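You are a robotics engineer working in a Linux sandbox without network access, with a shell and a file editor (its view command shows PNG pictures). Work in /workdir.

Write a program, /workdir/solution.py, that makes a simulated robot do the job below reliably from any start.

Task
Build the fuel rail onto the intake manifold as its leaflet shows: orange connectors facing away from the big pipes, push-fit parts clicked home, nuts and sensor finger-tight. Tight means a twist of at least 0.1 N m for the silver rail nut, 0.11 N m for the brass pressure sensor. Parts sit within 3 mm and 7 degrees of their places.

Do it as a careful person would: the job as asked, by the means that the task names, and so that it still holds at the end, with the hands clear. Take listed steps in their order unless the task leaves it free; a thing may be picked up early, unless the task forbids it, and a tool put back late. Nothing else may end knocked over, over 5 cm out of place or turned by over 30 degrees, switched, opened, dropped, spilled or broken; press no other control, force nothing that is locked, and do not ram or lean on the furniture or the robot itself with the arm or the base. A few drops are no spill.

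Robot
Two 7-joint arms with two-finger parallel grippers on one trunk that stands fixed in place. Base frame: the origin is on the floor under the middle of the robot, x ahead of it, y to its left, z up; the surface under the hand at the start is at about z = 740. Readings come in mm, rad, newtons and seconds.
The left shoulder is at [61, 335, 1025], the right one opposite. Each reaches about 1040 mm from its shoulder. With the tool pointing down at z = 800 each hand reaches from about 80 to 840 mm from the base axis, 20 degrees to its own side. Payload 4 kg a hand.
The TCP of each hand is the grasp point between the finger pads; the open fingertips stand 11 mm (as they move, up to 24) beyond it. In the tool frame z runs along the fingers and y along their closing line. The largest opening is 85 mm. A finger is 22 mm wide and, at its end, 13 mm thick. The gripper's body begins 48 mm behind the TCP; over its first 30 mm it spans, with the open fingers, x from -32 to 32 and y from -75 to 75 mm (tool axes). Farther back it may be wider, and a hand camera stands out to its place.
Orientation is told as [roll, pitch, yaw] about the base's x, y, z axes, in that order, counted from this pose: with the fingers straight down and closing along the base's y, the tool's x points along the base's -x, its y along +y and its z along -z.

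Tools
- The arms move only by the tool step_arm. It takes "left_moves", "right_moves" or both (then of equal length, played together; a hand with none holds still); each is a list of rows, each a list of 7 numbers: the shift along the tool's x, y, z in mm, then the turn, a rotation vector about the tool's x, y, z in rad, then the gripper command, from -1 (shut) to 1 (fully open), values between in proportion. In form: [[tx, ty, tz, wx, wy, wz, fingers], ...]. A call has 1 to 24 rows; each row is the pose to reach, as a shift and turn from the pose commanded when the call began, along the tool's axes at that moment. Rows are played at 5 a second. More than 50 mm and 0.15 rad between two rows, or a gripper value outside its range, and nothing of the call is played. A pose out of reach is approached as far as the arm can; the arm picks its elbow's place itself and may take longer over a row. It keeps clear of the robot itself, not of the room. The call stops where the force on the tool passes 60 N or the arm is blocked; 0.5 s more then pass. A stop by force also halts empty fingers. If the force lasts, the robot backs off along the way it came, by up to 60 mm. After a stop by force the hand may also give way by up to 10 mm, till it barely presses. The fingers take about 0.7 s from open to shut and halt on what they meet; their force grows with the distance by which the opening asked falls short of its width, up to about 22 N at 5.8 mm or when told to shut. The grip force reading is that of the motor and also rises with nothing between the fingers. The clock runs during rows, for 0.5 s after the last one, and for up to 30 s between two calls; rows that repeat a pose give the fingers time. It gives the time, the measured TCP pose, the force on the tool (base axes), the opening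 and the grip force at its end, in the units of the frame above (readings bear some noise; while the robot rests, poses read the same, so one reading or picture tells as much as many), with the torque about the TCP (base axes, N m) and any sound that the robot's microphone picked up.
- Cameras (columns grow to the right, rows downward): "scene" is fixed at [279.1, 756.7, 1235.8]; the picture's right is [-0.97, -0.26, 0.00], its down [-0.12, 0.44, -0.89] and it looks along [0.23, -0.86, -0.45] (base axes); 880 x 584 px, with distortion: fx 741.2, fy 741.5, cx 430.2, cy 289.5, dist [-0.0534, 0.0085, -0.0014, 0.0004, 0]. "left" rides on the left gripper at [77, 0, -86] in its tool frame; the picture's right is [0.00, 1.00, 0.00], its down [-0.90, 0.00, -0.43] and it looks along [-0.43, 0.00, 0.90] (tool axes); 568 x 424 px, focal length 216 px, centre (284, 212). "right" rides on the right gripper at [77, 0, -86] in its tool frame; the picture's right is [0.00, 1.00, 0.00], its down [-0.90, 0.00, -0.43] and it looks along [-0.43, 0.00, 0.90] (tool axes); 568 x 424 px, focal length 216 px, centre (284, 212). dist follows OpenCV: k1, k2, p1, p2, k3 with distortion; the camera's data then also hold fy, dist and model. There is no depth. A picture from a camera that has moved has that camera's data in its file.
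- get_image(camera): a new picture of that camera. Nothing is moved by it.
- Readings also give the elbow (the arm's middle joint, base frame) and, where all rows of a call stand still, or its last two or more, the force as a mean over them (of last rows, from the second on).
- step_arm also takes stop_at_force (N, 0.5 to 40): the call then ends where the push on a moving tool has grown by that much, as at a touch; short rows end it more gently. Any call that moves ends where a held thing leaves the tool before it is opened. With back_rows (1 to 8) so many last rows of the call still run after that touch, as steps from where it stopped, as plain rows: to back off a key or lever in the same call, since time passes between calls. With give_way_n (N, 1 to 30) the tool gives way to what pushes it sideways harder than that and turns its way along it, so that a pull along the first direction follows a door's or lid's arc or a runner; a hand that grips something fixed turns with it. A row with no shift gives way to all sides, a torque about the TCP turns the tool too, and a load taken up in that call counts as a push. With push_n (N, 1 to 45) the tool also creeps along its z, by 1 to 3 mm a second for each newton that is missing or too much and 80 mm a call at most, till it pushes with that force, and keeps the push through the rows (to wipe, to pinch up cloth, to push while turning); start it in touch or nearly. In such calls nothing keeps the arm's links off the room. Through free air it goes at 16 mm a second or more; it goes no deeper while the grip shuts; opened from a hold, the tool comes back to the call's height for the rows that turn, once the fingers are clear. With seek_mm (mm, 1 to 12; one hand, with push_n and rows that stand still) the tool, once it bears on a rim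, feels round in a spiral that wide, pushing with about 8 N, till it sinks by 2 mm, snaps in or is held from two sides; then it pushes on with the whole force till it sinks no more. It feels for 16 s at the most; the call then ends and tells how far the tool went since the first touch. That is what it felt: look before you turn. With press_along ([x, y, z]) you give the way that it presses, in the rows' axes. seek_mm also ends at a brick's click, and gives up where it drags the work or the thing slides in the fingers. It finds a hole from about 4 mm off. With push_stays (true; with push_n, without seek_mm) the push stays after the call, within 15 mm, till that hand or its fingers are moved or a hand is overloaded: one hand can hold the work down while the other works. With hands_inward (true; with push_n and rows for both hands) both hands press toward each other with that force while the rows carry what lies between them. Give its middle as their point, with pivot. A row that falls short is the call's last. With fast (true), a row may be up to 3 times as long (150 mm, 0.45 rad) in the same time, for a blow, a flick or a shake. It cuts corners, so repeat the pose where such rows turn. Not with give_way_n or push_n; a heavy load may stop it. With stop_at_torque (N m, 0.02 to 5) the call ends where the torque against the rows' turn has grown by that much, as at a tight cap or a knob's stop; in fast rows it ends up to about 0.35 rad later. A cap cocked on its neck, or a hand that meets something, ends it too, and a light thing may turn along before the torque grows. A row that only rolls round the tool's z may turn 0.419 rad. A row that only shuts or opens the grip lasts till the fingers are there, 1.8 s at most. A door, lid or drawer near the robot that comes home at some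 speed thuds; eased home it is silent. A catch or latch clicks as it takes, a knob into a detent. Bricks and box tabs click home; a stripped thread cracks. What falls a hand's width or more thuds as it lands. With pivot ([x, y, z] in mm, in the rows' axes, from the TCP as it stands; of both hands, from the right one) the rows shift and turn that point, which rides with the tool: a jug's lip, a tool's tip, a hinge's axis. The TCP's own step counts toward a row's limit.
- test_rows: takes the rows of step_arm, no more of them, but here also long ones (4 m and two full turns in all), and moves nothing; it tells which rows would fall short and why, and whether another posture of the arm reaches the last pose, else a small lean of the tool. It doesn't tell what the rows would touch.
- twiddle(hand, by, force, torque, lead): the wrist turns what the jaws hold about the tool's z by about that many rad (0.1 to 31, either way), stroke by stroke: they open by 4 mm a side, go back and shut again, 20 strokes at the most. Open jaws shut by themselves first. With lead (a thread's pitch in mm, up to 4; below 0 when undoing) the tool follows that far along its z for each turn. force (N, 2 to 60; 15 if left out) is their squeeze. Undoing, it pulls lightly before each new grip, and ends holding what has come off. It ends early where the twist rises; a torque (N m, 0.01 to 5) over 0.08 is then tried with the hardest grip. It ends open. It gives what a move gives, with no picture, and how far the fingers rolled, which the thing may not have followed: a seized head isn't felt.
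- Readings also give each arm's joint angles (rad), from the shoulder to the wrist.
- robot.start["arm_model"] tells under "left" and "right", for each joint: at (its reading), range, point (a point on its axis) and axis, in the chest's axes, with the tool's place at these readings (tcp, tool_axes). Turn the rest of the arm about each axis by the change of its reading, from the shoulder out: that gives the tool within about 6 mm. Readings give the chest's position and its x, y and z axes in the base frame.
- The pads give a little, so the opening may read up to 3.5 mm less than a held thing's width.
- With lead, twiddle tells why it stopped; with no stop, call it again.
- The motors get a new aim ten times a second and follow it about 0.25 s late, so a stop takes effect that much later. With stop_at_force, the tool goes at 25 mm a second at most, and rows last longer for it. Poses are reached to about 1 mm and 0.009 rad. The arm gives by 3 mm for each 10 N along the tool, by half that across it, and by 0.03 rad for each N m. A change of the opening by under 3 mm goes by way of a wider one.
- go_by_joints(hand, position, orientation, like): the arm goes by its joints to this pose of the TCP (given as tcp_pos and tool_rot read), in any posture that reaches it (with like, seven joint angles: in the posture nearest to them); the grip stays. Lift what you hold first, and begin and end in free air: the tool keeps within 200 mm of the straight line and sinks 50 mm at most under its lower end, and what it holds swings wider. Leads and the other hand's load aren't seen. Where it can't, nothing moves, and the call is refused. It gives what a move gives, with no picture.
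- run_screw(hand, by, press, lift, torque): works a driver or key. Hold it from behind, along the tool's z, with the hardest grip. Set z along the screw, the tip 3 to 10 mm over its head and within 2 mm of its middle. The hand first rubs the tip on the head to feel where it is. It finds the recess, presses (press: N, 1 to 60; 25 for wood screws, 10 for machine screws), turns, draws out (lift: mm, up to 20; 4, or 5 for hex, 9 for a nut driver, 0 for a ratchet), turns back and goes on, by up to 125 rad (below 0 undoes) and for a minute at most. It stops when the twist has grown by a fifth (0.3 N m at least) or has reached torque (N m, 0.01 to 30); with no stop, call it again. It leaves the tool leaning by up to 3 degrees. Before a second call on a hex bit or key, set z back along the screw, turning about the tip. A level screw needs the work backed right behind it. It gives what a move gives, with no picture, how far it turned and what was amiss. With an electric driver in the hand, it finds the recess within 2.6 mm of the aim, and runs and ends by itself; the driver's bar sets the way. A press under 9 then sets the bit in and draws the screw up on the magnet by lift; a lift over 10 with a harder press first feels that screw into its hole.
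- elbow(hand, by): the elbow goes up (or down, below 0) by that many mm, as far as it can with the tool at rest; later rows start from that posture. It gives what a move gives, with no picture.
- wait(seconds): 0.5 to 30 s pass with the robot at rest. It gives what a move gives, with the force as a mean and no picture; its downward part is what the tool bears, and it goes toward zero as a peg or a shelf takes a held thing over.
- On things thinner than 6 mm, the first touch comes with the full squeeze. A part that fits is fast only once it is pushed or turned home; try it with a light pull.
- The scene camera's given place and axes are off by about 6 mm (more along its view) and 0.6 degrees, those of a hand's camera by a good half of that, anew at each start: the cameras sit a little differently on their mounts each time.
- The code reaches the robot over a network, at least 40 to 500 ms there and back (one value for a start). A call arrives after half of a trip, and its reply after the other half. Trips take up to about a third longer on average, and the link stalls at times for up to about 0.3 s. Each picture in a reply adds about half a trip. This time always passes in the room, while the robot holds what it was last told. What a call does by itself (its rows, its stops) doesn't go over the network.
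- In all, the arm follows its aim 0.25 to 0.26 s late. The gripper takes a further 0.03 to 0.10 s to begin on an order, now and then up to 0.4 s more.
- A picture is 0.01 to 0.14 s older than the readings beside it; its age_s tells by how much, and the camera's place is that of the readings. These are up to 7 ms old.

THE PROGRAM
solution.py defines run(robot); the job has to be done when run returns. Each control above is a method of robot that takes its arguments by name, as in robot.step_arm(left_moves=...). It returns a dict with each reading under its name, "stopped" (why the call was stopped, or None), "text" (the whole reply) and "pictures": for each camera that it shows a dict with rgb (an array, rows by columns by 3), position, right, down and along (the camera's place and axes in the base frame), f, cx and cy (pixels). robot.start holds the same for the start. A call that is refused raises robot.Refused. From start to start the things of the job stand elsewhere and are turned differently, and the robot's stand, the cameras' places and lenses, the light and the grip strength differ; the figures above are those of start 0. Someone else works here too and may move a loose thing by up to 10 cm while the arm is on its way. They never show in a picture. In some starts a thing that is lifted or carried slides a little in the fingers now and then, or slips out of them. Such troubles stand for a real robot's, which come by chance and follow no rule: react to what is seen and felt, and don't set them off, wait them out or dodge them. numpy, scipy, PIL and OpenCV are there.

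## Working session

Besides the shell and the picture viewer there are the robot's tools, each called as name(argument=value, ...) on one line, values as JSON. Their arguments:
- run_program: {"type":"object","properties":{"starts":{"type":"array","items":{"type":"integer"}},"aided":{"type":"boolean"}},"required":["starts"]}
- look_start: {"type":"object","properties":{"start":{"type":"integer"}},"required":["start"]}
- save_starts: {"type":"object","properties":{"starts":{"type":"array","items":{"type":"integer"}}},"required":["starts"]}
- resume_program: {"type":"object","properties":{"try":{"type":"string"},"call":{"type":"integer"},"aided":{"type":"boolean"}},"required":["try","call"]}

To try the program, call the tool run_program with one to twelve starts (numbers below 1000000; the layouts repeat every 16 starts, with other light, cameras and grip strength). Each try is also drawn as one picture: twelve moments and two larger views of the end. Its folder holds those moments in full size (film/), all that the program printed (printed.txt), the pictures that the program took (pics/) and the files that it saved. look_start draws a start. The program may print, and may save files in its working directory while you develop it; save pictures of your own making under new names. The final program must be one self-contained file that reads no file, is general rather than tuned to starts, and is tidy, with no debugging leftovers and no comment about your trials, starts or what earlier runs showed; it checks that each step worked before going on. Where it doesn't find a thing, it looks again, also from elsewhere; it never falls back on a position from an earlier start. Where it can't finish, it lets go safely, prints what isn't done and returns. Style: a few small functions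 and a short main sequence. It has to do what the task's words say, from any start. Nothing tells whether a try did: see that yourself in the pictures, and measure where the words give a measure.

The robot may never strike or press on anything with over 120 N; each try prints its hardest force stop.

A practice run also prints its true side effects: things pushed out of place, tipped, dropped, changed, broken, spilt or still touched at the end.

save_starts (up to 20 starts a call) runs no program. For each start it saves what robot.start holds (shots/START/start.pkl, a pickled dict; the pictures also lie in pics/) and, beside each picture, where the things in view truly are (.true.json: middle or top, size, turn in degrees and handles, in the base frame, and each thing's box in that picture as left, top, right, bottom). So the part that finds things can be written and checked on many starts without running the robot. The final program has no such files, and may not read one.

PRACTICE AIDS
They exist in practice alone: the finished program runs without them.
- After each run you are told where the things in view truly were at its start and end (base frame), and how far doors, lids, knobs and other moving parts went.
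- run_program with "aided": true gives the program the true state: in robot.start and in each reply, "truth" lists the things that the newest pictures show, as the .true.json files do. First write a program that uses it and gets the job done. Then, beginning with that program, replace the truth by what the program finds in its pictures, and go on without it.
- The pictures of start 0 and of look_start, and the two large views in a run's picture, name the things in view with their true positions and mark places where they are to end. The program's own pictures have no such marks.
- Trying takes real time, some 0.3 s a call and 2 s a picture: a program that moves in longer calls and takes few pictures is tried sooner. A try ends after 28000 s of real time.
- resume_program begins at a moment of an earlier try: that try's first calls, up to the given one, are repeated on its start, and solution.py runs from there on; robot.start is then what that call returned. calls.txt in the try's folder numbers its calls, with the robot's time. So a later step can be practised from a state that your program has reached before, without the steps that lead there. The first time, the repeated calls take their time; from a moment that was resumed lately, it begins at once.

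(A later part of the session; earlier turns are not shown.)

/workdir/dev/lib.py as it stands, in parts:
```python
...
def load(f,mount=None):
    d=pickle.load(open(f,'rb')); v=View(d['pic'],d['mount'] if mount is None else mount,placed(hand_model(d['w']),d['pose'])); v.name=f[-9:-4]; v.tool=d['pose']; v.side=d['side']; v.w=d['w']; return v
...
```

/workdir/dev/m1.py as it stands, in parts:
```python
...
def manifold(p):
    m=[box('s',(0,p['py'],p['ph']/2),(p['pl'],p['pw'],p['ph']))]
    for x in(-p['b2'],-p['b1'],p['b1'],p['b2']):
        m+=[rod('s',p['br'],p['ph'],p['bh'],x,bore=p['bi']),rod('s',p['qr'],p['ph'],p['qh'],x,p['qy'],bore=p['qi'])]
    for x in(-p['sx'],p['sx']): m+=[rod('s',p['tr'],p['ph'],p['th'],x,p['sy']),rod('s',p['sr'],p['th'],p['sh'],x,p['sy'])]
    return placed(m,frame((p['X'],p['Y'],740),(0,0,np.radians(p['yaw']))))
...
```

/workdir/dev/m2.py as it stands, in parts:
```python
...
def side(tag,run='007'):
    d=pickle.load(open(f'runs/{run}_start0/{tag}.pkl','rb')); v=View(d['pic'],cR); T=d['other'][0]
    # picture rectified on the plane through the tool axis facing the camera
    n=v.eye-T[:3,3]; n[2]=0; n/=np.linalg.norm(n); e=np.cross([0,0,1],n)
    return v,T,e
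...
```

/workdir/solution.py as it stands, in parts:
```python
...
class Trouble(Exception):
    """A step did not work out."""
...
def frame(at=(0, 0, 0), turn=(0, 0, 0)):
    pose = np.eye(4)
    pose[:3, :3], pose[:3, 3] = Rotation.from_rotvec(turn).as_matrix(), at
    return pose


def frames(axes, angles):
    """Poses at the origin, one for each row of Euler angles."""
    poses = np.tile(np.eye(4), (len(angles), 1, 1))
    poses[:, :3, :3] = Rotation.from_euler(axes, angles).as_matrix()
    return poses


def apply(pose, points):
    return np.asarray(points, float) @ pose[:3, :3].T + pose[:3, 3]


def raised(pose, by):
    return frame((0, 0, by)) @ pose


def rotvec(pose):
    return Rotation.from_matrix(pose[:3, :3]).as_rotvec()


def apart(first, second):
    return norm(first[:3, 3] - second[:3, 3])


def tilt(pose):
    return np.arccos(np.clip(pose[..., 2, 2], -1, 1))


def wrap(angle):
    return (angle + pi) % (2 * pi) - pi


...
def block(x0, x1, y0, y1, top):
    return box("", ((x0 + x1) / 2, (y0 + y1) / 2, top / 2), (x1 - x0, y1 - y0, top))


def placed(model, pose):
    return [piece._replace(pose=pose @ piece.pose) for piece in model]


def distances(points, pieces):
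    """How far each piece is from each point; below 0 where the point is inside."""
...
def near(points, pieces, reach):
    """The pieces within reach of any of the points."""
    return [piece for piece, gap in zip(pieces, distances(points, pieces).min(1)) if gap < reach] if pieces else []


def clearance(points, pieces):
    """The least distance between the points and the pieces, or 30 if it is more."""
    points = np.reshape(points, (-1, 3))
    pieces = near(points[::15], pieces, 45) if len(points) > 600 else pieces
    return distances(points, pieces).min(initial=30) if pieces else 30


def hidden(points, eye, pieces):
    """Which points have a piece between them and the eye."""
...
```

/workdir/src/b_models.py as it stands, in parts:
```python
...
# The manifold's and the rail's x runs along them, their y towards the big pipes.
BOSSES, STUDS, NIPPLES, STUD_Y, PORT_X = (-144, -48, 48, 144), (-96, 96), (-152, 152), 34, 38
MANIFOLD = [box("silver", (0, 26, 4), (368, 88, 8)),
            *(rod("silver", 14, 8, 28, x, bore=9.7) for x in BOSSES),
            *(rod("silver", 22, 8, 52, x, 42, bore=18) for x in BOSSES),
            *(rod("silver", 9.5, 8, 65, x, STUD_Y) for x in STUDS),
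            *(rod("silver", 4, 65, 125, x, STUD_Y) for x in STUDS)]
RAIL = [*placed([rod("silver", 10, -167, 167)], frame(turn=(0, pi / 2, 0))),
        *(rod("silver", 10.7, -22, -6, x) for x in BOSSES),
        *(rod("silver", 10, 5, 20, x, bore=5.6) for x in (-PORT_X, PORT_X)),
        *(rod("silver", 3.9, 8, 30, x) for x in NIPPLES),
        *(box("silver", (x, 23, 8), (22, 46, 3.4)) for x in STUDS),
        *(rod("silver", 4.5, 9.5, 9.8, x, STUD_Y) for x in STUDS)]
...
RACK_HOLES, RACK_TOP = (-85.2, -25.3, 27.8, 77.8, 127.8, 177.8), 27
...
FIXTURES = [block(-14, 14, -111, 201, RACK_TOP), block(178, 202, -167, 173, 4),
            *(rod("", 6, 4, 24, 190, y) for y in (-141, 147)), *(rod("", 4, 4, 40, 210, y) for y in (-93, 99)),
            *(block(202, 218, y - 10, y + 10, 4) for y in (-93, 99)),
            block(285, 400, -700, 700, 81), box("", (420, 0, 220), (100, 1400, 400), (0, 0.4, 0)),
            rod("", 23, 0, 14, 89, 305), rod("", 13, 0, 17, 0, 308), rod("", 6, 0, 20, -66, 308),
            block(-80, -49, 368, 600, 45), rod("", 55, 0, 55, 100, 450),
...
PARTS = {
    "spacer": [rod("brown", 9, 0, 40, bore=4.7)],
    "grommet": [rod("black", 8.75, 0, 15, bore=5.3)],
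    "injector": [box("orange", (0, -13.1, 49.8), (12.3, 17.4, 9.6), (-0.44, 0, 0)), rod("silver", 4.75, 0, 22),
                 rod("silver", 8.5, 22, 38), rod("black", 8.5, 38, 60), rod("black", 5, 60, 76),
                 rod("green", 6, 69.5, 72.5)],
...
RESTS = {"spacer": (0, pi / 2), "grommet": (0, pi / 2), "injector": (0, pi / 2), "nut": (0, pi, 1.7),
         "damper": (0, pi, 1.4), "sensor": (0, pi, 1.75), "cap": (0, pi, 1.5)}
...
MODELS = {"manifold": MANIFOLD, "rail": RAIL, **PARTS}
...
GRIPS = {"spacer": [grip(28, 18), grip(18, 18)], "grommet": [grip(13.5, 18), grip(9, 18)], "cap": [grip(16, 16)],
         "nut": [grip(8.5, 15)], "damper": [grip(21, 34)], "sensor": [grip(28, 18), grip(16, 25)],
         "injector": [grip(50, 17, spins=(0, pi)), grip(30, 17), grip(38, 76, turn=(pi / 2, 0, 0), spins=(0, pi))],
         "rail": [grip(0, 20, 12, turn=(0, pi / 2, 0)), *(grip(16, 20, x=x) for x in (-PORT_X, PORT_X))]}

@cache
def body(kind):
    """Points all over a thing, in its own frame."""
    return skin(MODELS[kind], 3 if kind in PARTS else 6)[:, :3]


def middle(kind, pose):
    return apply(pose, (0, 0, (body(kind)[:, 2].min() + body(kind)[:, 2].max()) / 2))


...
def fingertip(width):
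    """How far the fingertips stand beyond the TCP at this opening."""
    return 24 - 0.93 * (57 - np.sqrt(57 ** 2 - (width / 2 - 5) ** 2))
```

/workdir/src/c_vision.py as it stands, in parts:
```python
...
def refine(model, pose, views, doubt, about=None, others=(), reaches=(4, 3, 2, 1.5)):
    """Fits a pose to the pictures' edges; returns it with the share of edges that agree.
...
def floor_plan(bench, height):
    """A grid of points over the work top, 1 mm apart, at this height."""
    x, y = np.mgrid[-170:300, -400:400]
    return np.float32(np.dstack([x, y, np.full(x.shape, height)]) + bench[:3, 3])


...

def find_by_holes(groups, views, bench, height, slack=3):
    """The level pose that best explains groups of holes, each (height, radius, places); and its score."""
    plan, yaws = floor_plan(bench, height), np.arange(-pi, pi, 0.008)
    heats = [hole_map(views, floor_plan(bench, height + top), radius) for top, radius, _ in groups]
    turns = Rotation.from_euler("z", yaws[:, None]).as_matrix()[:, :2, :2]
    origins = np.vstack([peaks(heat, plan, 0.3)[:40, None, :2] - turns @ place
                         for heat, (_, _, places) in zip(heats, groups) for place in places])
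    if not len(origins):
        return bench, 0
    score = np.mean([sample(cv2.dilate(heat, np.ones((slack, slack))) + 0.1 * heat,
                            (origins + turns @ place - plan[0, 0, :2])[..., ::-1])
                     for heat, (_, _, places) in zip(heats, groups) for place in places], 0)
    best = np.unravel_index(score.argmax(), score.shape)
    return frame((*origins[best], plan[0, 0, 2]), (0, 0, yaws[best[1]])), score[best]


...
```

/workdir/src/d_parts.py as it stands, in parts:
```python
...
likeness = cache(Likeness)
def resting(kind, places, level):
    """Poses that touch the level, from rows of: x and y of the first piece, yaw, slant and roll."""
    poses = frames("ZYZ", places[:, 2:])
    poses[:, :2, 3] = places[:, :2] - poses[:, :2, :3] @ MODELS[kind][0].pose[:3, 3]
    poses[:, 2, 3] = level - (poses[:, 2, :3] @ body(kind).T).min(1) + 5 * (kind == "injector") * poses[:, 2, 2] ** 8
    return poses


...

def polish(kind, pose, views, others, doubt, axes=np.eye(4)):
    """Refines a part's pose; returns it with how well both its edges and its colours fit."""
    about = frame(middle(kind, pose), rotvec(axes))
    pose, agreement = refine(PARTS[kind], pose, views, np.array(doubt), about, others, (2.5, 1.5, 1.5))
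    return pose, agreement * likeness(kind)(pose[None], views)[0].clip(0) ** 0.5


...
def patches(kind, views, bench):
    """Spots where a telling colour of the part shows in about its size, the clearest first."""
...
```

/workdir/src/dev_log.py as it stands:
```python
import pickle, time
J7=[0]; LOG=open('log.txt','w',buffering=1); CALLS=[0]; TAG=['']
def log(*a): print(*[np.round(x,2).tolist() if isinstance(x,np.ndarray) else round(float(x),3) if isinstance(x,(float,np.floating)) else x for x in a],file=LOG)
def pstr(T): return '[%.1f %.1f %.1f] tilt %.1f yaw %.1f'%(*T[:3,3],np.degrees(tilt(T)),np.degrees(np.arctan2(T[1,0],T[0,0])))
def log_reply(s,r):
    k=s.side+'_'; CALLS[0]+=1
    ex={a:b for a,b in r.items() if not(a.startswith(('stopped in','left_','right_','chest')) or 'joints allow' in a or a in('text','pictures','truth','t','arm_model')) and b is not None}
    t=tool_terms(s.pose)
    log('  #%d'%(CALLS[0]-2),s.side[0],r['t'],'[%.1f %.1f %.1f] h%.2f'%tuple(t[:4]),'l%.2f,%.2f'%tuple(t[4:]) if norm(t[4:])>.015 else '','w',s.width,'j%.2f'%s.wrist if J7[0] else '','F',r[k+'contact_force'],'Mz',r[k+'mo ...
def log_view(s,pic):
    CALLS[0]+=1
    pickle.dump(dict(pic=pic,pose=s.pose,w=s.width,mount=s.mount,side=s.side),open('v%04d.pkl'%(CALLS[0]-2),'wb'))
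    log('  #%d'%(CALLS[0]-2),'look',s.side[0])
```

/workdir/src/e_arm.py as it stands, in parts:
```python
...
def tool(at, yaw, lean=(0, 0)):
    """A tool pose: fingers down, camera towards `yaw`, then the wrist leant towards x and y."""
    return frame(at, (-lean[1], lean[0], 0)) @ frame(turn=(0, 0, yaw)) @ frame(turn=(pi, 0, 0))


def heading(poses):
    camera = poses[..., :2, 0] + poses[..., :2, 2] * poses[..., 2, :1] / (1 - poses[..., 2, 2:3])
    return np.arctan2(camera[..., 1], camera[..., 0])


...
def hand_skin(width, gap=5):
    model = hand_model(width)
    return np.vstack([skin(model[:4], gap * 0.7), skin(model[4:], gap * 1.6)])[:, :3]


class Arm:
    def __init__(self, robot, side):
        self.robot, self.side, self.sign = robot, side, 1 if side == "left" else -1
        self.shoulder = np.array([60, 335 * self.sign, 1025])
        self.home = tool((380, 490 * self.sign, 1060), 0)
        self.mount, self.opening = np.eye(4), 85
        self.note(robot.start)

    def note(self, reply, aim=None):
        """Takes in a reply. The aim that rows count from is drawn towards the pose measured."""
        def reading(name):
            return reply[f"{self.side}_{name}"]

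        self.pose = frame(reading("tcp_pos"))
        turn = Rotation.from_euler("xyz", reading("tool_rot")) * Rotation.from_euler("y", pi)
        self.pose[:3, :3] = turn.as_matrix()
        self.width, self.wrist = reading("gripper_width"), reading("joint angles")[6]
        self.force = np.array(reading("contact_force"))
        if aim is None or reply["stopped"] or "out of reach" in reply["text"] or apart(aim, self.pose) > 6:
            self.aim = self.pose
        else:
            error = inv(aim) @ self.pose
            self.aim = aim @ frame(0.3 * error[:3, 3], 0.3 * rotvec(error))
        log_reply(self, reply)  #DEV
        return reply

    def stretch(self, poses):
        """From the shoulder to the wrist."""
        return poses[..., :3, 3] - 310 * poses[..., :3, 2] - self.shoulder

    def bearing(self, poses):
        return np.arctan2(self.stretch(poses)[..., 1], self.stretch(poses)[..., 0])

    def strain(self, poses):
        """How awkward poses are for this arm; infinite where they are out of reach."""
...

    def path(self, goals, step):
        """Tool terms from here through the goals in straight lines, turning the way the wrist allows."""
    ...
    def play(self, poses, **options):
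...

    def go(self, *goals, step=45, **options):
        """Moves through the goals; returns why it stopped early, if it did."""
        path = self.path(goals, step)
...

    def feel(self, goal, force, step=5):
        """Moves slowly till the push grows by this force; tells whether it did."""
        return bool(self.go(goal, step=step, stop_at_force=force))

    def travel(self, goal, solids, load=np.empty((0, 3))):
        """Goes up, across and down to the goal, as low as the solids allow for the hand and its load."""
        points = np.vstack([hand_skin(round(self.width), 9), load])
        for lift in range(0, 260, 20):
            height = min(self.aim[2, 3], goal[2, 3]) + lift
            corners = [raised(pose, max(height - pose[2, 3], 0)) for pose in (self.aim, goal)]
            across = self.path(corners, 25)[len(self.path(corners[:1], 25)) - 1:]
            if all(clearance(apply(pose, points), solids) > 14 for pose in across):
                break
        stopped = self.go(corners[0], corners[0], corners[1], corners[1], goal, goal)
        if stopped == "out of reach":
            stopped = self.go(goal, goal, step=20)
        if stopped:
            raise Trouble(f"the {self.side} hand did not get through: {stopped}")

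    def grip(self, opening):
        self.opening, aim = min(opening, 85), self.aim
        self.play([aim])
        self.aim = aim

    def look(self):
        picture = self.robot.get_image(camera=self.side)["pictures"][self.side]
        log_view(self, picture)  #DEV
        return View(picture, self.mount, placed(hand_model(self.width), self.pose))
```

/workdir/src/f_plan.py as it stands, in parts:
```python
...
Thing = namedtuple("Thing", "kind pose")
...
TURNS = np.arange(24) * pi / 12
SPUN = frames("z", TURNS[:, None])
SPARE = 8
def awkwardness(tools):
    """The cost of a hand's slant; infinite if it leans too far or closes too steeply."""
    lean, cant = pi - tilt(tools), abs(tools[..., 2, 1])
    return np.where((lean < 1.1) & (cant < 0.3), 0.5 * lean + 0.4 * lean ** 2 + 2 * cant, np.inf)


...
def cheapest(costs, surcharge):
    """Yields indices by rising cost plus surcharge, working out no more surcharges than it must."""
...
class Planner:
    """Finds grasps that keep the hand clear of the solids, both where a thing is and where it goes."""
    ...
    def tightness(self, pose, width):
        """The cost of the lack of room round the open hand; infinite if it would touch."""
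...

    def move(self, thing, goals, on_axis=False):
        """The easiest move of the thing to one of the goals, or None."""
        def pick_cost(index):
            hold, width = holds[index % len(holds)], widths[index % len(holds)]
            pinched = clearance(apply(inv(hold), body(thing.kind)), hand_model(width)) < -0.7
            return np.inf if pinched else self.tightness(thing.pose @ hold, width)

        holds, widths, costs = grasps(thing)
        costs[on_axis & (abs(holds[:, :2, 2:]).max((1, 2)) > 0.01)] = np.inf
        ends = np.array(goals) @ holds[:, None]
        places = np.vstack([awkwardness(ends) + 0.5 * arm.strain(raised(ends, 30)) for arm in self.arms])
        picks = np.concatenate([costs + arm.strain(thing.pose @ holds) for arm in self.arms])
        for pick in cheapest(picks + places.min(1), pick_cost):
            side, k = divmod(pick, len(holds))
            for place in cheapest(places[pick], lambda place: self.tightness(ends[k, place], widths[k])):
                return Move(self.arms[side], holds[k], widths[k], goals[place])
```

```bash
cd /workdir; python3 - <<'E'
p='/workdir/src/b_models.py'; s=open(p).read()
s=s.replace("BOSSES, STUDS, NIPPLES, STUD_Y, PORT_X = (-144, -48, 48, 144), (-96, 96), (-152, 152), 34, 38","BOSSES, STUDS, NIPPLES, PORTS, STUD_Y = (-144, -48, 48, 144), (-96, 96), (-152, 152), (-40, 35), 34")
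s=s.replace("(-PORT_X, PORT_X)","PORTS")
s=s.replace('"sensor": [grip(28, 18), grip(16, 25)]','"sensor": [grip(16, 25), grip(28, 18)]')
s=s.replace('grip(0, 20, 12, turn=(0, pi / 2, 0))','grip(0, 20, 10, -2, (0, pi / 2, 0))')
s=s.replace('''

@cache
def body(kind):''','''
# The leaflet's steps in order. For each kind: its seats on the manifold, how far above its seat it
# first meets its mate, and what holds it there.
Step = namedtuple("Step", "seats entry fastening")
STEPS = {"spacer": Step([(x, STUD_Y, 65) for x in STUDS], 61, "weight"),
         "grommet": Step([(x, 0, 21) for x in BOSSES], 7, "weight"),
         "injector": Step([(x, 0, 14) for x in BOSSES], 22, "click"),
         "rail": Step([(0, 0, 99)], 21, "click"),
         "nut": Step([(x, STUD_Y, 109) for x in STUDS], 17, "thread"),
         "damper": Step([(PORTS[0], 0, 110)], 9, "click"),
         "sensor": Step([(PORTS[1], 0, 110)], 9, "thread"),
         "cap": Step([(x, 0, 113) for x in NIPPLES], 16, "click")}
KEYED, PITCH, TIGHT = ("injector", "rail"), 1.25, 0.18


@cache
def body(kind):''')
open(p,'w').write(s)
p='/workdir/src/f_plan.py'; s=open(p).read()
s=s.replace(", on_axis=False","").replace("        costs[on_axis & (abs(holds[:, :2, 2:]).max((1, 2)) > 0.01)] = np.inf\n","").replace("cant < 0.3","cant < 0.55")
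s=s.replace("costs + arm.strain(thing.pose @ holds) for","costs + arm.strain(thing.pose @ holds) + 0.25 * arm.is_parked() for")
open(p,'w').write(s)
p='/workdir/src/e_arm.py'; s=open(p).read()
s=s.replace('''    def stretch(self''','''    def is_parked(self):
        return apart(self.pose, self.home) < 15

    def stretch(self''')
s=s.replace('''        self.force = np.array(reading("contact_force"))
''','''        self.heard += str(reply.get("heard") or "")
''').replace("self.mount, self.opening = np.eye(4), 85","self.mount, self.opening, self.heard = np.eye(4), 85, \"\"")
a=s.index('    def feel('); b=s.index('    def look(')
s=s[:a]+'''    def feel(self, goal, force, step=5):
        """Moves slowly till the push grows by this force; returns how far short of the goal it ends."""
        stopped = self.go(goal, step=step, stop_at_force=force)
        if stopped and "force" not in stopped:
            raise Trouble(stopped)
        return self.pose[2, 3] - goal[2, 3]

    def travel(self, goal, solids, load=np.empty((0, 3))):
        """Goes up, across and down to the goal, as low as the solids allow for the hand and its load."""
        points, routes = np.vstack([hand_skin(round(self.width), 9), load]), []
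        for lift in range(0, 240, 20):
            height = min(self.aim[2, 3], goal[2, 3]) + lift
            corners = [raised(pose, max(height - pose[2, 3], 0)) for pose in (self.aim, goal)]
            across = self.path(corners, 25)[len(self.path(corners[:1], 25)) - 1:]
            routes.append((min(clearance(apply(pose, points), solids) for pose in across), corners))
            if routes[-1][0] > 13:
                break
        up, over = max(routes, key=lambda route: route[0])[1]
        stopped = self.go(up, up, over, over, goal, goal)
        if stopped == "out of reach":
            stopped = self.go(over, step=20) and None or self.go(goal, goal, step=20)
        if stopped:
            raise Trouble(f"the {self.side} hand did not get through: {stopped}")

    def grip(self, opening):
        if opening != self.opening:
            self.opening, aim = opening, self.aim
            self.play([aim])
            self.aim = aim

    def twiddle(self, angle):
        """Screws on what is between the fingers; tells whether it came tight."""
        reply = self.note(self.robot.twiddle(hand=self.side, by=angle, lead=PITCH, torque=TIGHT))
        self.opening = self.width
        return "torque asked for" in str(reply["stopped"])

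'''+s[b:]
open(p,'w').write(s)
E
cat > src/g_bench.py <<'E'
# ---------------------------------------------------------------- what lies where

class Bench:
    """Keeps track of the things by looking at them with the two hands."""

    def __init__(self, robot):
        self.arms = [Arm(robot, "left"), Arm(robot, "right")]
        self.pose, self.manifold, self.loose, self.fitted = frame((420, 50, 740)), None, [], []

    @property
    def level(self):
        return self.pose[2, 3]

    def assembly(self):
        return MANIFOLD + [piece for kind, seat in self.fitted for piece in placed(MODELS[kind], seat)]

    def solids(self, without=None):
        """All that a hand could meet. Till the manifold is found, a block stands for it."""
        things = [piece for thing in self.loose if thing is not without for piece in placed(MODELS[thing.kind], thing.pose)]
        if self.manifold is None:
            return placed([*FIXTURES, block(0, 285, -260, 260, 105)], self.pose)
        return placed(FIXTURES, self.pose) + placed(self.assembly(), self.manifold) + things

    def travel(self, arm, goal, *load):
        """Parks the other arm, then takes this one to the goal, high enough for unseen small parts."""
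        solids = self.solids() + placed([block(-135, 285, -700, 700, 30)], self.pose)
        for other in self.arms:
            if other is not arm and not other.is_parked():
                other.travel(other.home, solids)
        arm.travel(goal, solids, *load)

    def vantage(self, arm, pose):
        """The pose, raised till the hand has room."""
        points, solids = hand_skin(round(arm.width), 9), self.solids()
        poses = [raised(pose, lift) for lift in range(0, 165, 15)]
        return next((pose for pose in poses if clearance(apply(pose, points), solids) > 14), poses[-1])

    def look_from(self, arm, poses):
        views = []
        for pose in poses:
            self.travel(arm, self.vantage(arm, pose))
            views.append(arm.look())
        return views

    def calibrate(self):
        """Finds the rack, and measures on it the bench's pose and how each camera sits."""
        views, holes = [], [(RACK_TOP, 5.5, [(0, y) for y in RACK_HOLES])]
        for spot in ((370, 100), (440, 220), (440, -20), (300, 100)):
            views += self.look_from(self.arms[0], [tool((*spot, 1000), 0)])
            found, score = find_by_holes(holes, views, self.pose, 0, 5, np.arange(-0.5, 0.5, 0.008))
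            if score > 0.6:
                break
        else:
            raise Trouble("the rack was not found")
        self.pose = found
        for arm in self.arms:
            views = self.look_from(arm, [self.pose @ tool(*terms) for terms in RACK_VIEWS])
            arm.mount, self.pose = calibrate(views, self.pose)
            log("CALIBRATED", arm.mount[:3, 3], pstr(self.pose))  #DEV

    def survey(self, shift=0):
        """Looks over the whole bench and finds anew all that is not fitted yet."""
        views = []
        for arm in sorted(self.arms, key=Arm.is_parked):
            arm.grip(85)
            views += self.look_from(arm, [self.pose @ tool((x + shift, y + shift, 165), 0) for x, y in SURVEY[arm.side]])
        self.find_manifold(views)
        self.loose = []
        if self.missing("rail"):
            self.find_rail(views)
        for kind in ("injector", "damper", "sensor", "spacer", "cap", "grommet", "nut"):
            self.find_parts(kind, views)
        log("SURVEY", pstr(self.manifold), *(f"\n   {k} {pstr(p)}" for k, p in self.loose))  #DEV

    def missing(self, kind):
        """The seats for this kind that are still empty."""
        return [frame(place) for place in STEPS[kind].seats
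                if all(thing.kind != kind or norm(thing.pose[:3, 3] - place) > 5 for thing in self.fitted)]

    def fit_manifold(self, pose, views):
        others = views[0].hand[:8] if len(views) == 1 else []
        return refine(self.assembly(), pose, views, np.array([2, 2, 0.2, 0.001, 0.001, 0.02]), others=others)

    def find_manifold(self, views):
        pose, _ = find_by_holes([(52, 18, [(x, 42) for x in BOSSES])], views, self.pose, 0)
        poses = [pose, pose @ frame((0, 84, 0), (0, 0, pi))] + [self.manifold] * (self.manifold is not None)
        pose, agreement = max((self.fit_manifold(pose, views) for pose in poses), key=lambda found: found[1])
        log("manifold agreement", agreement)  #DEV
        if agreement < 0.45:
            raise Trouble("the manifold was not found")
        self.manifold = pose

    def fit_rail(self, pose, views):
        return refine(RAIL, pose, views, np.array([2, 2, 1, 0.03, 0.005, 0.02]), others=placed(self.assembly(), self.manifold))

    def find_rail(self, views):
        holes = [(20, 5.6, [(x, 0) for x in PORTS]), (9.7, 4.5, [(x, STUD_Y) for x in STUDS])]
        pose, agreement = max((self.fit_rail(find_by_holes(holes, views, self.pose, height)[0], views)
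                               for height in (22, 34)), key=lambda found: found[1])
        log("rail agreement", agreement)  #DEV
        self.loose += [Thing("rail", pose)] * int(agreement > 0.35)

    def locate(self, kind, spot, views, others):
        """The best pose and fit for a part at the spot, on the bench or on a ledge of what is under it."""
        tops = [top for top in (8, RACK_TOP) if clearance([*spot[:2], self.level + top - 1], others) < 0]
        return max((locate(kind, spot, views, others, self.level + top) for top in [0] + tops[-1:]), key=lambda found: found[1])

    def find_parts(self, kind, views):
        """Adds the best likenesses of this kind to the loose things, as many as are still wanted."""
        found, wanted, solids = [], len(self.missing(kind)), self.solids()
        for spot in patches(kind, views, self.pose) if wanted else []:
            taken = [piece for pose, fit in found if fit > 0.4 for piece in placed(PARTS[kind][:1], pose)]
            if spot[0] > self.pose[0, 3] - 165 and clearance(spot, solids) > 1 - 7 * (kind == "injector") and clearance(spot, taken) > 5:
                found.append(self.locate(kind, spot, views, solids))
            if sum(fit > 0.45 for _, fit in found) >= wanted or len(found) > 25:
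                break
        kept = []
        for pose, fit in sorted(found, key=lambda found: -found[1]):
            if fit > 0.28 and len(kept) < wanted and all(norm(middle(kind, pose) - middle(kind, other)) > 10 for other in kept):
                kept.append(pose)
                log("  found", kind, fit)  #DEV
        self.loose += [Thing(kind, pose) for pose in kept]

    def close_views(self, arm, spot, yaw):
        """Three pictures of the spot from near by, with the camera on a side that sees it."""
        def trio(index):
            above = tool((*spot[:2], max(spot[2] + 55, self.level + 80)), yaws[index])
            return [self.vantage(arm, above @ frame(shift)) for shift in ((0, -60, 0), (0, 60, 0), (30, 0, 0))]

        def drawback(index):
            return sum(2 * hidden(spot[None], apply(pose, (77, 0, -86)), solids)[0] + (pose[2, 3] - spot[2]) / 150 - 0.35
                       for pose in trio(index))

        yaws, solids = yaw + TURNS[::3], near(spot, self.solids(), 150)
        solids = [piece for piece in solids if clearance(spot, [piece]) > 4]
        costs = 0.3 * abs(wrap(TURNS[::3])) + arm.strain(np.array([tool(spot + (0, 0, 90), yaw) for yaw in yaws])).clip(None, 9)
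        return self.look_from(arm, trio(next(cheapest(costs, drawback))))

    def recognise(self, thing, views):
        """The thing's pose and fit in these views; it is sought afresh unless it is where it was."""
        kind, others = thing.kind, self.solids(thing)
        if kind == "rail":
            return self.fit_rail(thing.pose, views)
        spot = apply(thing.pose, PARTS[kind][0].pose[:3, 3])
        turn = 0.003 if kind != "injector" and abs(thing.pose[2, 2]) > 0.999 else 0.1
        pose, fit = polish(kind, best_roll(kind, thing.pose, views), views, near(spot, others, 100), (2, 2, 1, turn, turn, 0.2))
        return (pose, fit) if fit > 0.6 else max((pose, fit), self.locate(kind, spot, views, others), key=lambda found: found[1])

    def examine(self, thing, arm, yaw):
        """Looks closely at a loose thing and its neighbours; returns the thing as it truly lies."""
        spot = middle(thing.kind, thing.pose)
        views = self.close_views(arm, spot, yaw)
        pose, fit = self.recognise(thing, views)
        log("EXAMINE", thing.kind, pstr(thing.pose), "->", pstr(pose), fit)  #DEV
        self.loose = [other for other in self.loose if other is not thing]
        if fit < 0.36:
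            raise Trouble(f"no {thing.kind} lies where one was seen")
        self.loose.append(Thing(thing.kind, pose))
        for index, other in enumerate(self.loose[:-1]):
            if other.kind != "rail" and clearance(spot, placed(PARTS[other.kind], other.pose)) < 30:
                pose, fit = self.recognise(other, views)
                self.loose[index] = Thing(other.kind, pose) if fit > 0.4 else other
                log("  neighbour", other.kind, pstr(other.pose), "->", pstr(pose), fit)  #DEV
        return self.loose[-1]


E
cat > src/h_job.py <<'E'
# ---------------------------------------------------------------- handling

NUDGES = [(0, 0)] * 2 + [(r * np.cos(a), r * np.sin(a)) for r, count in ((0.9, 4), (1.7, 7), (2.6, 9))
                         for a in np.arange(count) * 2 * pi / count + r]


def stopovers(bench, thing):
    """Groups of poses for putting a thing down on the way: upright ones first, then lying ones."""
    kind, solids = thing.kind, bench.solids(thing)
    if kind == "rail":
        poses = [frame(-pull * bench.pose[:3, 0]) @ thing.pose for pull in (45, 35, 25, 15)]
        return [[pose] for pose in poses if clearance(apply(pose, body(kind)), solids) > 1.5]
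    spots = apply(bench.pose, list(product((-90, -70), range(-190, 220, 20), [10])))
    room = distances(spots, solids).min(0)
    spots = spots[np.argsort(abs(spots[:, 1] - (bench.manifold[1, 3] + 0) / 2) / 10 - room.clip(None, 60))]
    spots = [spots[0], *spots[norm(spots - spots[0], axis=1) > 90][:1], *spots[norm(spots - spots[0], axis=1) > 190][:1]]
    if kind == "injector":
        holes = [bench.pose @ frame((0, y, RACK_TOP - 10)) for y in RACK_HOLES]
        groups = [[hole @ turn for hole in holes if clearance(apply(hole, (0, 0, 45)), solids) > 15 for turn in SPUN[::2]]]
    else:
        groups = [resting(kind, np.array([(*spot[:2], yaw, 0, 0) for yaw in TURNS]), bench.level) for spot in spots]
    rolls = (0, pi) if kind == "injector" else TURNS
    groups += [resting(kind, np.array([(*spot[:2], yaw, RESTS[kind][-1], roll) for roll in rolls]), bench.level)
               for spot in spots for yaw in pi / 4 * np.array([2, 6, 3, 5, 4])]
    return [group for group in groups if len(group) and (tilt(group[0]) < 0.1 or clearance(apply(group[0], body(kind)), solids) > 8)]


def route(bench, thing, goals, longest=3):
    """The moves that bring a thing to one of the goals by the fewest stopovers, or None."""
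    def moves(thing, count):
        for group in ([goals] if count == 1 else groups):
            move = planner.move(thing, group)
            rest = move and (count == 1 or moves(Thing(thing.kind, move.goal), count - 1))
            if rest:
                return [move] + (rest if count > 1 else [])

    planner, groups = Planner(bench.arms, bench.solids(thing), bench.level), stopovers(bench, thing)
    return next(filter(None, (moves(thing, count) for count in range(1, longest + 1))), None)


def take(bench, thing, move):
    """Picks the thing up; returns its pose in the tool's frame."""
    arm, at = move.arm, thing.pose @ move.hold
    log("TAKE", thing.kind, arm.side, move.width, "lean", np.degrees(pi - tilt(at)), np.degrees(pi - tilt(move.goal @ move.hold)))  #DEV
    arm.grip(min(move.width + SPARE, 85))
    bench.travel(arm, raised(at, 45))
    arm.feel(raised(at, 8), 4)
    if arm.feel(at, 4, 2) > 2.5:
        raise Trouble(f"the fingers met something beside the {thing.kind}")
    arm.grip(0)
    if not move.width - 5 < arm.width < move.width + 2.5:
        raise Trouble(f"the fingers did not shut on the {thing.kind}")
    bench.loose = [other for other in bench.loose if other is not thing]
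    held = inv(move.hold)
    held[[0, 2], 3] += (inv(arm.pose) @ at)[[0, 2], 3]
    arm.feel(raised(arm.aim, 30), 15)
    return held


def carry(bench, arm, kind, held, pose):
    """Brings the held thing to the pose and looks at it; returns how it sits in the fingers by then."""
    width = arm.width
    bench.travel(arm, pose @ inv(held), apply(held, body(kind)))
    if arm.width < width - 5:
        raise Trouble(f"the {kind} slipped out")
    view = arm.look()
    about = frame(apply(arm.pose, (0, 0, 18)), rotvec(arm.pose))
    doubt = np.array([1, 1, 1, 0.03, 0.02, 0.02] if kind == "rail" else [0.5, 0.1, 4, 0.005, 0.08, 0.005])
    seen, agreement = refine(MODELS[kind], arm.pose @ held, [view], doubt, about, view.hand[:8], (6, 4, 2, 1.5))
    change = inv(about) @ seen @ inv(arm.pose @ held) @ about
    log("  inhand", change[:3, 3], np.degrees(rotvec(change)), agreement)  #DEV
    has_slid = norm(change[:3, 3]) > 2 or norm(rotvec(change)) > 0.1 or kind == "rail"
    return inv(arm.pose) @ seen if has_slid and agreement > 0.35 else held, view


def enter(arm, held, pose, entry, enough):
    """Lowers the held thing from `entry` above the pose to it, pecking round where it sticks more than
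    `enough` above. Returns the tool's pose for where it went in."""
    height = entry
    for nudge in NUDGES:
        goal = frame((*nudge, 0)) @ pose @ inv(held)
        arm.go(raised(goal, height + 2))
        height = arm.feel(raised(goal, -1), 3, 1.5 if entry < 30 else 2.5) - 1
        log("  peck", np.array(nudge), height, (arm.pose @ held - pose)[:2, 3])  #DEV
        if height < enough:
            return goal
        arm.go(raised(arm.aim, 3))
    raise Trouble("the thing found no way in")


def let_go(arm, width):
    arm.grip(min(width + SPARE, 85))
    arm.feel(raised(arm.aim, 35), 10)


def put_down(bench, kind, held, move):
    """Puts the held thing on the bench, or an injector into the rack."""
    arm, in_rack = move.arm, kind == "injector" and tilt(move.goal) < 0.1
    held, _ = carry(bench, arm, kind, held, raised(move.goal, 18))
    if in_rack:
        enter(arm, held, move.goal, 10, 6)
    else:
        arm.feel(raised(move.goal, -2) @ inv(held), 2, 1.5)
    let_go(arm, move.width)
    bench.loose.append(Thing(kind, raised(move.goal, -12 * in_rack)))


def press(bench, arm, spot):
    """Pushes on a spot with the shut fingertips."""
    ends = np.array([tool(spot + (0, 0, fingertip(0)), yaw) for yaw in heading(arm.pose) + TURNS[::2]])
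    planner = Planner([arm], [piece for piece in bench.solids() if clearance(spot, [piece]) > 4], bench.level)
    end = ends[next(cheapest(arm.strain(ends) + 0.3 * abs(wrap(TURNS[::2])), lambda k: planner.tightness(ends[k], 0)), 0)]
    arm.grip(0)
    bench.travel(arm, raised(end, 25))
    arm.feel(raised(end, 6), 15)
    log("  press", arm.feel(raised(end, -12), 18, 2) - 12, arm.heard)  #DEV
    arm.go(raised(end, 30))


def screw(arm, kind, pose, height):
    """Takes the part, which stands this high over its seat, by its flats and turns it till it is tight."""
    spot, width, depth, _ = GRIPS[kind][0]
    at = tool(apply(pose @ spot, (0, 0, height + fingertip(width) - depth)), arm.bearing(arm.pose))
    arm.grip(width + SPARE)
    if tilt(arm.pose) < pi - 0.1:
        arm.go(raised(arm.aim, 25), raised(at, 25))
    arm.feel(at, 5)
    if not any(arm.twiddle(25) for _ in range(4)):
        raise Trouble(f"the {kind} did not come tight")
    log("  tight at", arm.pose[2, 3] - at[2, 3] + height)  #DEV


def install(bench, kind, held, move):
    """Fits the held thing to its seat and checks that it is there."""
    arm, (_, entry, fastening), seat = move.arm, STEPS[kind], inv(bench.manifold) @ move.goal
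    held, view = carry(bench, arm, kind, held, raised(move.goal, entry + 8))
    pose, agreement = bench.fit_manifold(bench.manifold, [view])
    log("  manifold", (inv(bench.manifold) @ pose)[:3, 3], 1000 * rotvec(inv(bench.manifold) @ pose)[2], agreement)  #DEV
    if agreement < 0.35:
        raise Trouble("the manifold is not where it was")
    bench.manifold, arm.heard = pose, ""
    goal = enter(arm, held, pose @ seat, entry, entry - 2.5 if fastening == "thread" else 5.5 if fastening == "click" else 2.5)
    if fastening == "thread":
        screw(arm, kind, pose @ seat, arm.pose[2, 3] - goal[2, 3])
    for force in (8, 12) * (fastening == "click"):
        if not arm.heard.endswith("snap"):
            log("  push", arm.feel(raised(goal, -6), force, 1.5) - 6)  #DEV
    let_go(arm, move.width)
    bench.fitted.append(Thing(kind, seat))
    if fastening == "click" and not arm.heard.endswith("snap"):
        press(bench, arm, apply(pose @ seat, (0, 0, 10 if kind == "rail" else body(kind)[:, 2].max())))
    views = [arm.look()]
    if kind == "rail":
        found, fit = refine(RAIL, pose @ seat, views, np.array([1, 1, 3, 0.03, 0.02, 0.01]), others=placed(bench.assembly()[:-len(RAIL)], pose))
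    else:
        found, fit = polish(kind, best_roll(kind, pose @ seat, views), views, placed(bench.assembly()[:-len(PARTS[kind])], pose), (0.3, 0.3, 3, 0.03, 0.03, 0.2))
    log("CHECK", kind, pstr(inv(pose @ seat) @ found), fit, arm.heard)  #DEV


def next_move(bench, kind):
    """Chooses a thing to move for this step and examines it; returns it with its route."""
    seats = [bench.manifold @ seat @ turn for seat in bench.missing(kind) for turn in SPUN[:1 if kind in KEYED else None]]
    things = [thing for thing in reversed(bench.loose) if thing.kind == kind]
    if not things:
        raise Trouble(f"no {kind} is in sight")
    plans = ((thing, route(bench, thing, seats, longest)) for longest in (1, 2, 3) for thing in things)
    thing, moves = next((plan for plan in plans if plan[1]), (things[0], None))
    if not moves:
        raise Trouble(f"no way to move the {kind}")
    thing = bench.examine(thing, moves[0].arm, heading(thing.pose @ moves[0].hold))
    moves = route(bench, thing, seats)
    if not moves:
        raise Trouble(f"no way to move the {kind}")
    return thing, moves


def recover(bench, shift):
    """Lets go of all safely and looks the bench over again."""
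    for arm in bench.arms:
        if not arm.is_parked():
            arm.grip(min(arm.width + SPARE, 85))
            arm.go(raised(arm.aim, 40), step=5, stop_at_force=20)
    bench.survey(shift)


def build(bench, kind):
    """Fits all the parts of one kind."""
    setbacks = 0
    while bench.missing(kind):
        try:
            thing, moves = next_move(bench, kind)
            held = take(bench, thing, moves[0])
            (install if len(moves) == 1 else put_down)(bench, thing.kind, held, moves[0])
        except Trouble as trouble:
            setbacks += 1
            log("TROUBLE", trouble)  #DEV
            if setbacks > 3:
                raise
            recover(bench, 25 * (-1) ** setbacks)


def run(robot):
    bench = Bench(robot)
    try:
        bench.calibrate()
        bench.survey()
        for kind in STEPS:
            build(bench, kind)
    except Trouble as trouble:
        print(f"Stopped: {trouble}. Not fitted:", ", ".join(kind for kind in STEPS for _ in bench.missing(kind)))
    for arm in bench.arms:
        bench.travel(arm, arm.home)
E
python3 - <<'E'
p='/workdir/src/c_vision.py'; s=open(p).read()
s=s.replace("def find_by_holes(groups, views, bench, height, slack=3):","def find_by_holes(groups, views, bench, height, slack=3, yaws=np.arange(-pi, pi, 0.008)):")
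s=s.replace("plan, yaws = floor_plan(bench, height), np.arange(-pi, pi, 0.008)","plan = floor_plan(bench, height)")
open(p,'w').write(s)
p='/workdir/src/g_bench.py'; s=open(p).read()
s=s.replace('''class Bench:''','''RACK_VIEWS = [((-30, 45, 170), 0), ((0, 130, 150), -pi / 2), ((0, -40, 150), pi / 2), ((50, 45, 170), 0, (-0.4, 0)),
              ((-45, 45, 140), 0, (0.55, 0))]
SURVEY = {"left": [(-105, 60), (30, 60), (170, 80), (150, 250), (20, 250), (-105, 240)],
          "right": [(-105, -90), (30, -90), (170, -80), (130, -240), (20, -240), (-105, -240)]}


class Bench:''',1)
open(p,'w').write(s)
p='/workdir/src/d_parts.py'; s=open(p).read()
s=s.replace('''def polish(''','''def best_roll(kind, pose, views):
    """The pose, turned round its axis to where the colours fit best."""
    poses = pose @ frames("z", np.arange(0, 2 * pi, 0.1)[:, None])
    return poses[likeness(kind)(poses, views).argmax()] if kind in KEYED and tilt(pose) < 0.5 else pose


def polish(''',1)
open(p,'w').write(s)
E
cat > mk.sh <<'E'
#!/bin/bash
# mk.sh extra.py... : dev build of solution.py
cat src/[a-y]_*.py src/dev_log.py "$@" > solution.py; python3 -m py_compile solution.py && rm -rf __pycache__
E
cat > dev/p2.py <<'E'
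exec(open('/workdir/dev/lib.py').read())
def log_reply(*a): pass
class R: start={f'{s}_{k}':v for s in('left','right') for k,v in dict(tcp_pos=(400,0,1000),tool_rot=(0,0,0),gripper_width=85,**{'joint angles':[0]*7}).items()}
def mstr(p,mv):
    a,b=p@mv.hold,mv.goal@mv.hold
    return '%s w%d %.0f>%.0f'%(mv.arm.side[0],mv.width,180-np.degrees(tilt(a)),180-np.degrees(tilt(b)))
def offline(s):
    B=Bench(R); vs,B.pose=survey(s); sv=vs[6:12]+vs[17:]; f='/workdir/dev/w%d.pkl'%s
    if os.path.exists(f): B.manifold,L=pickle.load(open(f,'rb')); B.loose=[Thing(*t) for t in L]; return B
    B.find_manifold(sv); B.find_rail(sv)
    for kind in ("injector", "damper", "sensor", "spacer", "cap", "grommet", "nut"): B.find_parts(kind,sv)
    pickle.dump((B.manifold,[tuple(t) for t in B.loose]),open(f,'wb')); return B
FITS=[]
def log(*a): FITS.append(a)
for s in map(int,sys.argv[1:]):
    t0=time.time(); FITS.clear(); B=offline(s); print('S',s,'%.0fs'%(time.time()-t0),len(B.loose),' '.join('%s%.2f'%(a[-2][:3],a[-1]) for a in FITS if a[-1]<.5))
    for kind in STEPS:
        while B.missing(kind):
            t0=time.time(); seats=[B.manifold@seat@turn for seat in B.missing(kind) for turn in SPUN[:1 if kind in KEYED else None]]
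            things=[t for t in B.loose if t.kind==kind]
            t,mv=next(((t,m) for n in(1,2,3) for t in things if (m:=route(B,t,seats,n))),(None,None))
            if not mv:
                print('  NONE',kind,[pstr(inv(B.pose)@t.pose) for t in things],'%.0fs'%(time.time()-t0)); B.fitted+=[Thing(kind,p) for p in B.missing(kind)]; B.loose=[o for o in B.loose if o.kind!=kind]; break
            P=[t.pose]+[m.goal for m in mv]; o=[mstr(p,m) for p,m in zip(P,mv)]
            if time.time()-t0>12 or len(mv)>1+(kind=='injector') or kind=='rail' and not o[0].endswith(' 0>0'): print('  ',kind,o,'%.0fs'%(time.time()-t0))
            B.loose=[o for o in B.loose if o is not t]; B.fitted.append(Thing(kind,inv(B.manifold)@mv[-1].goal))
E
cat > dev/par.sh <<'E'
python3 dev/$1 0 1 2 3 4 5 6 7 > /tmp/o1 2>&1 & python3 dev/$1 8 9 10 11 12 13 14 15 > /tmp/o2 2>&1; wait; cat /tmp/o1 /tmp/o2
E
time timeout 570 bash dev/par.sh p2.py; cat /tmp/o1 /tmp/o2 | wc -l
```

```text
8
real	9m30.012s
user	0m0.011s
sys	0m0.001s
```

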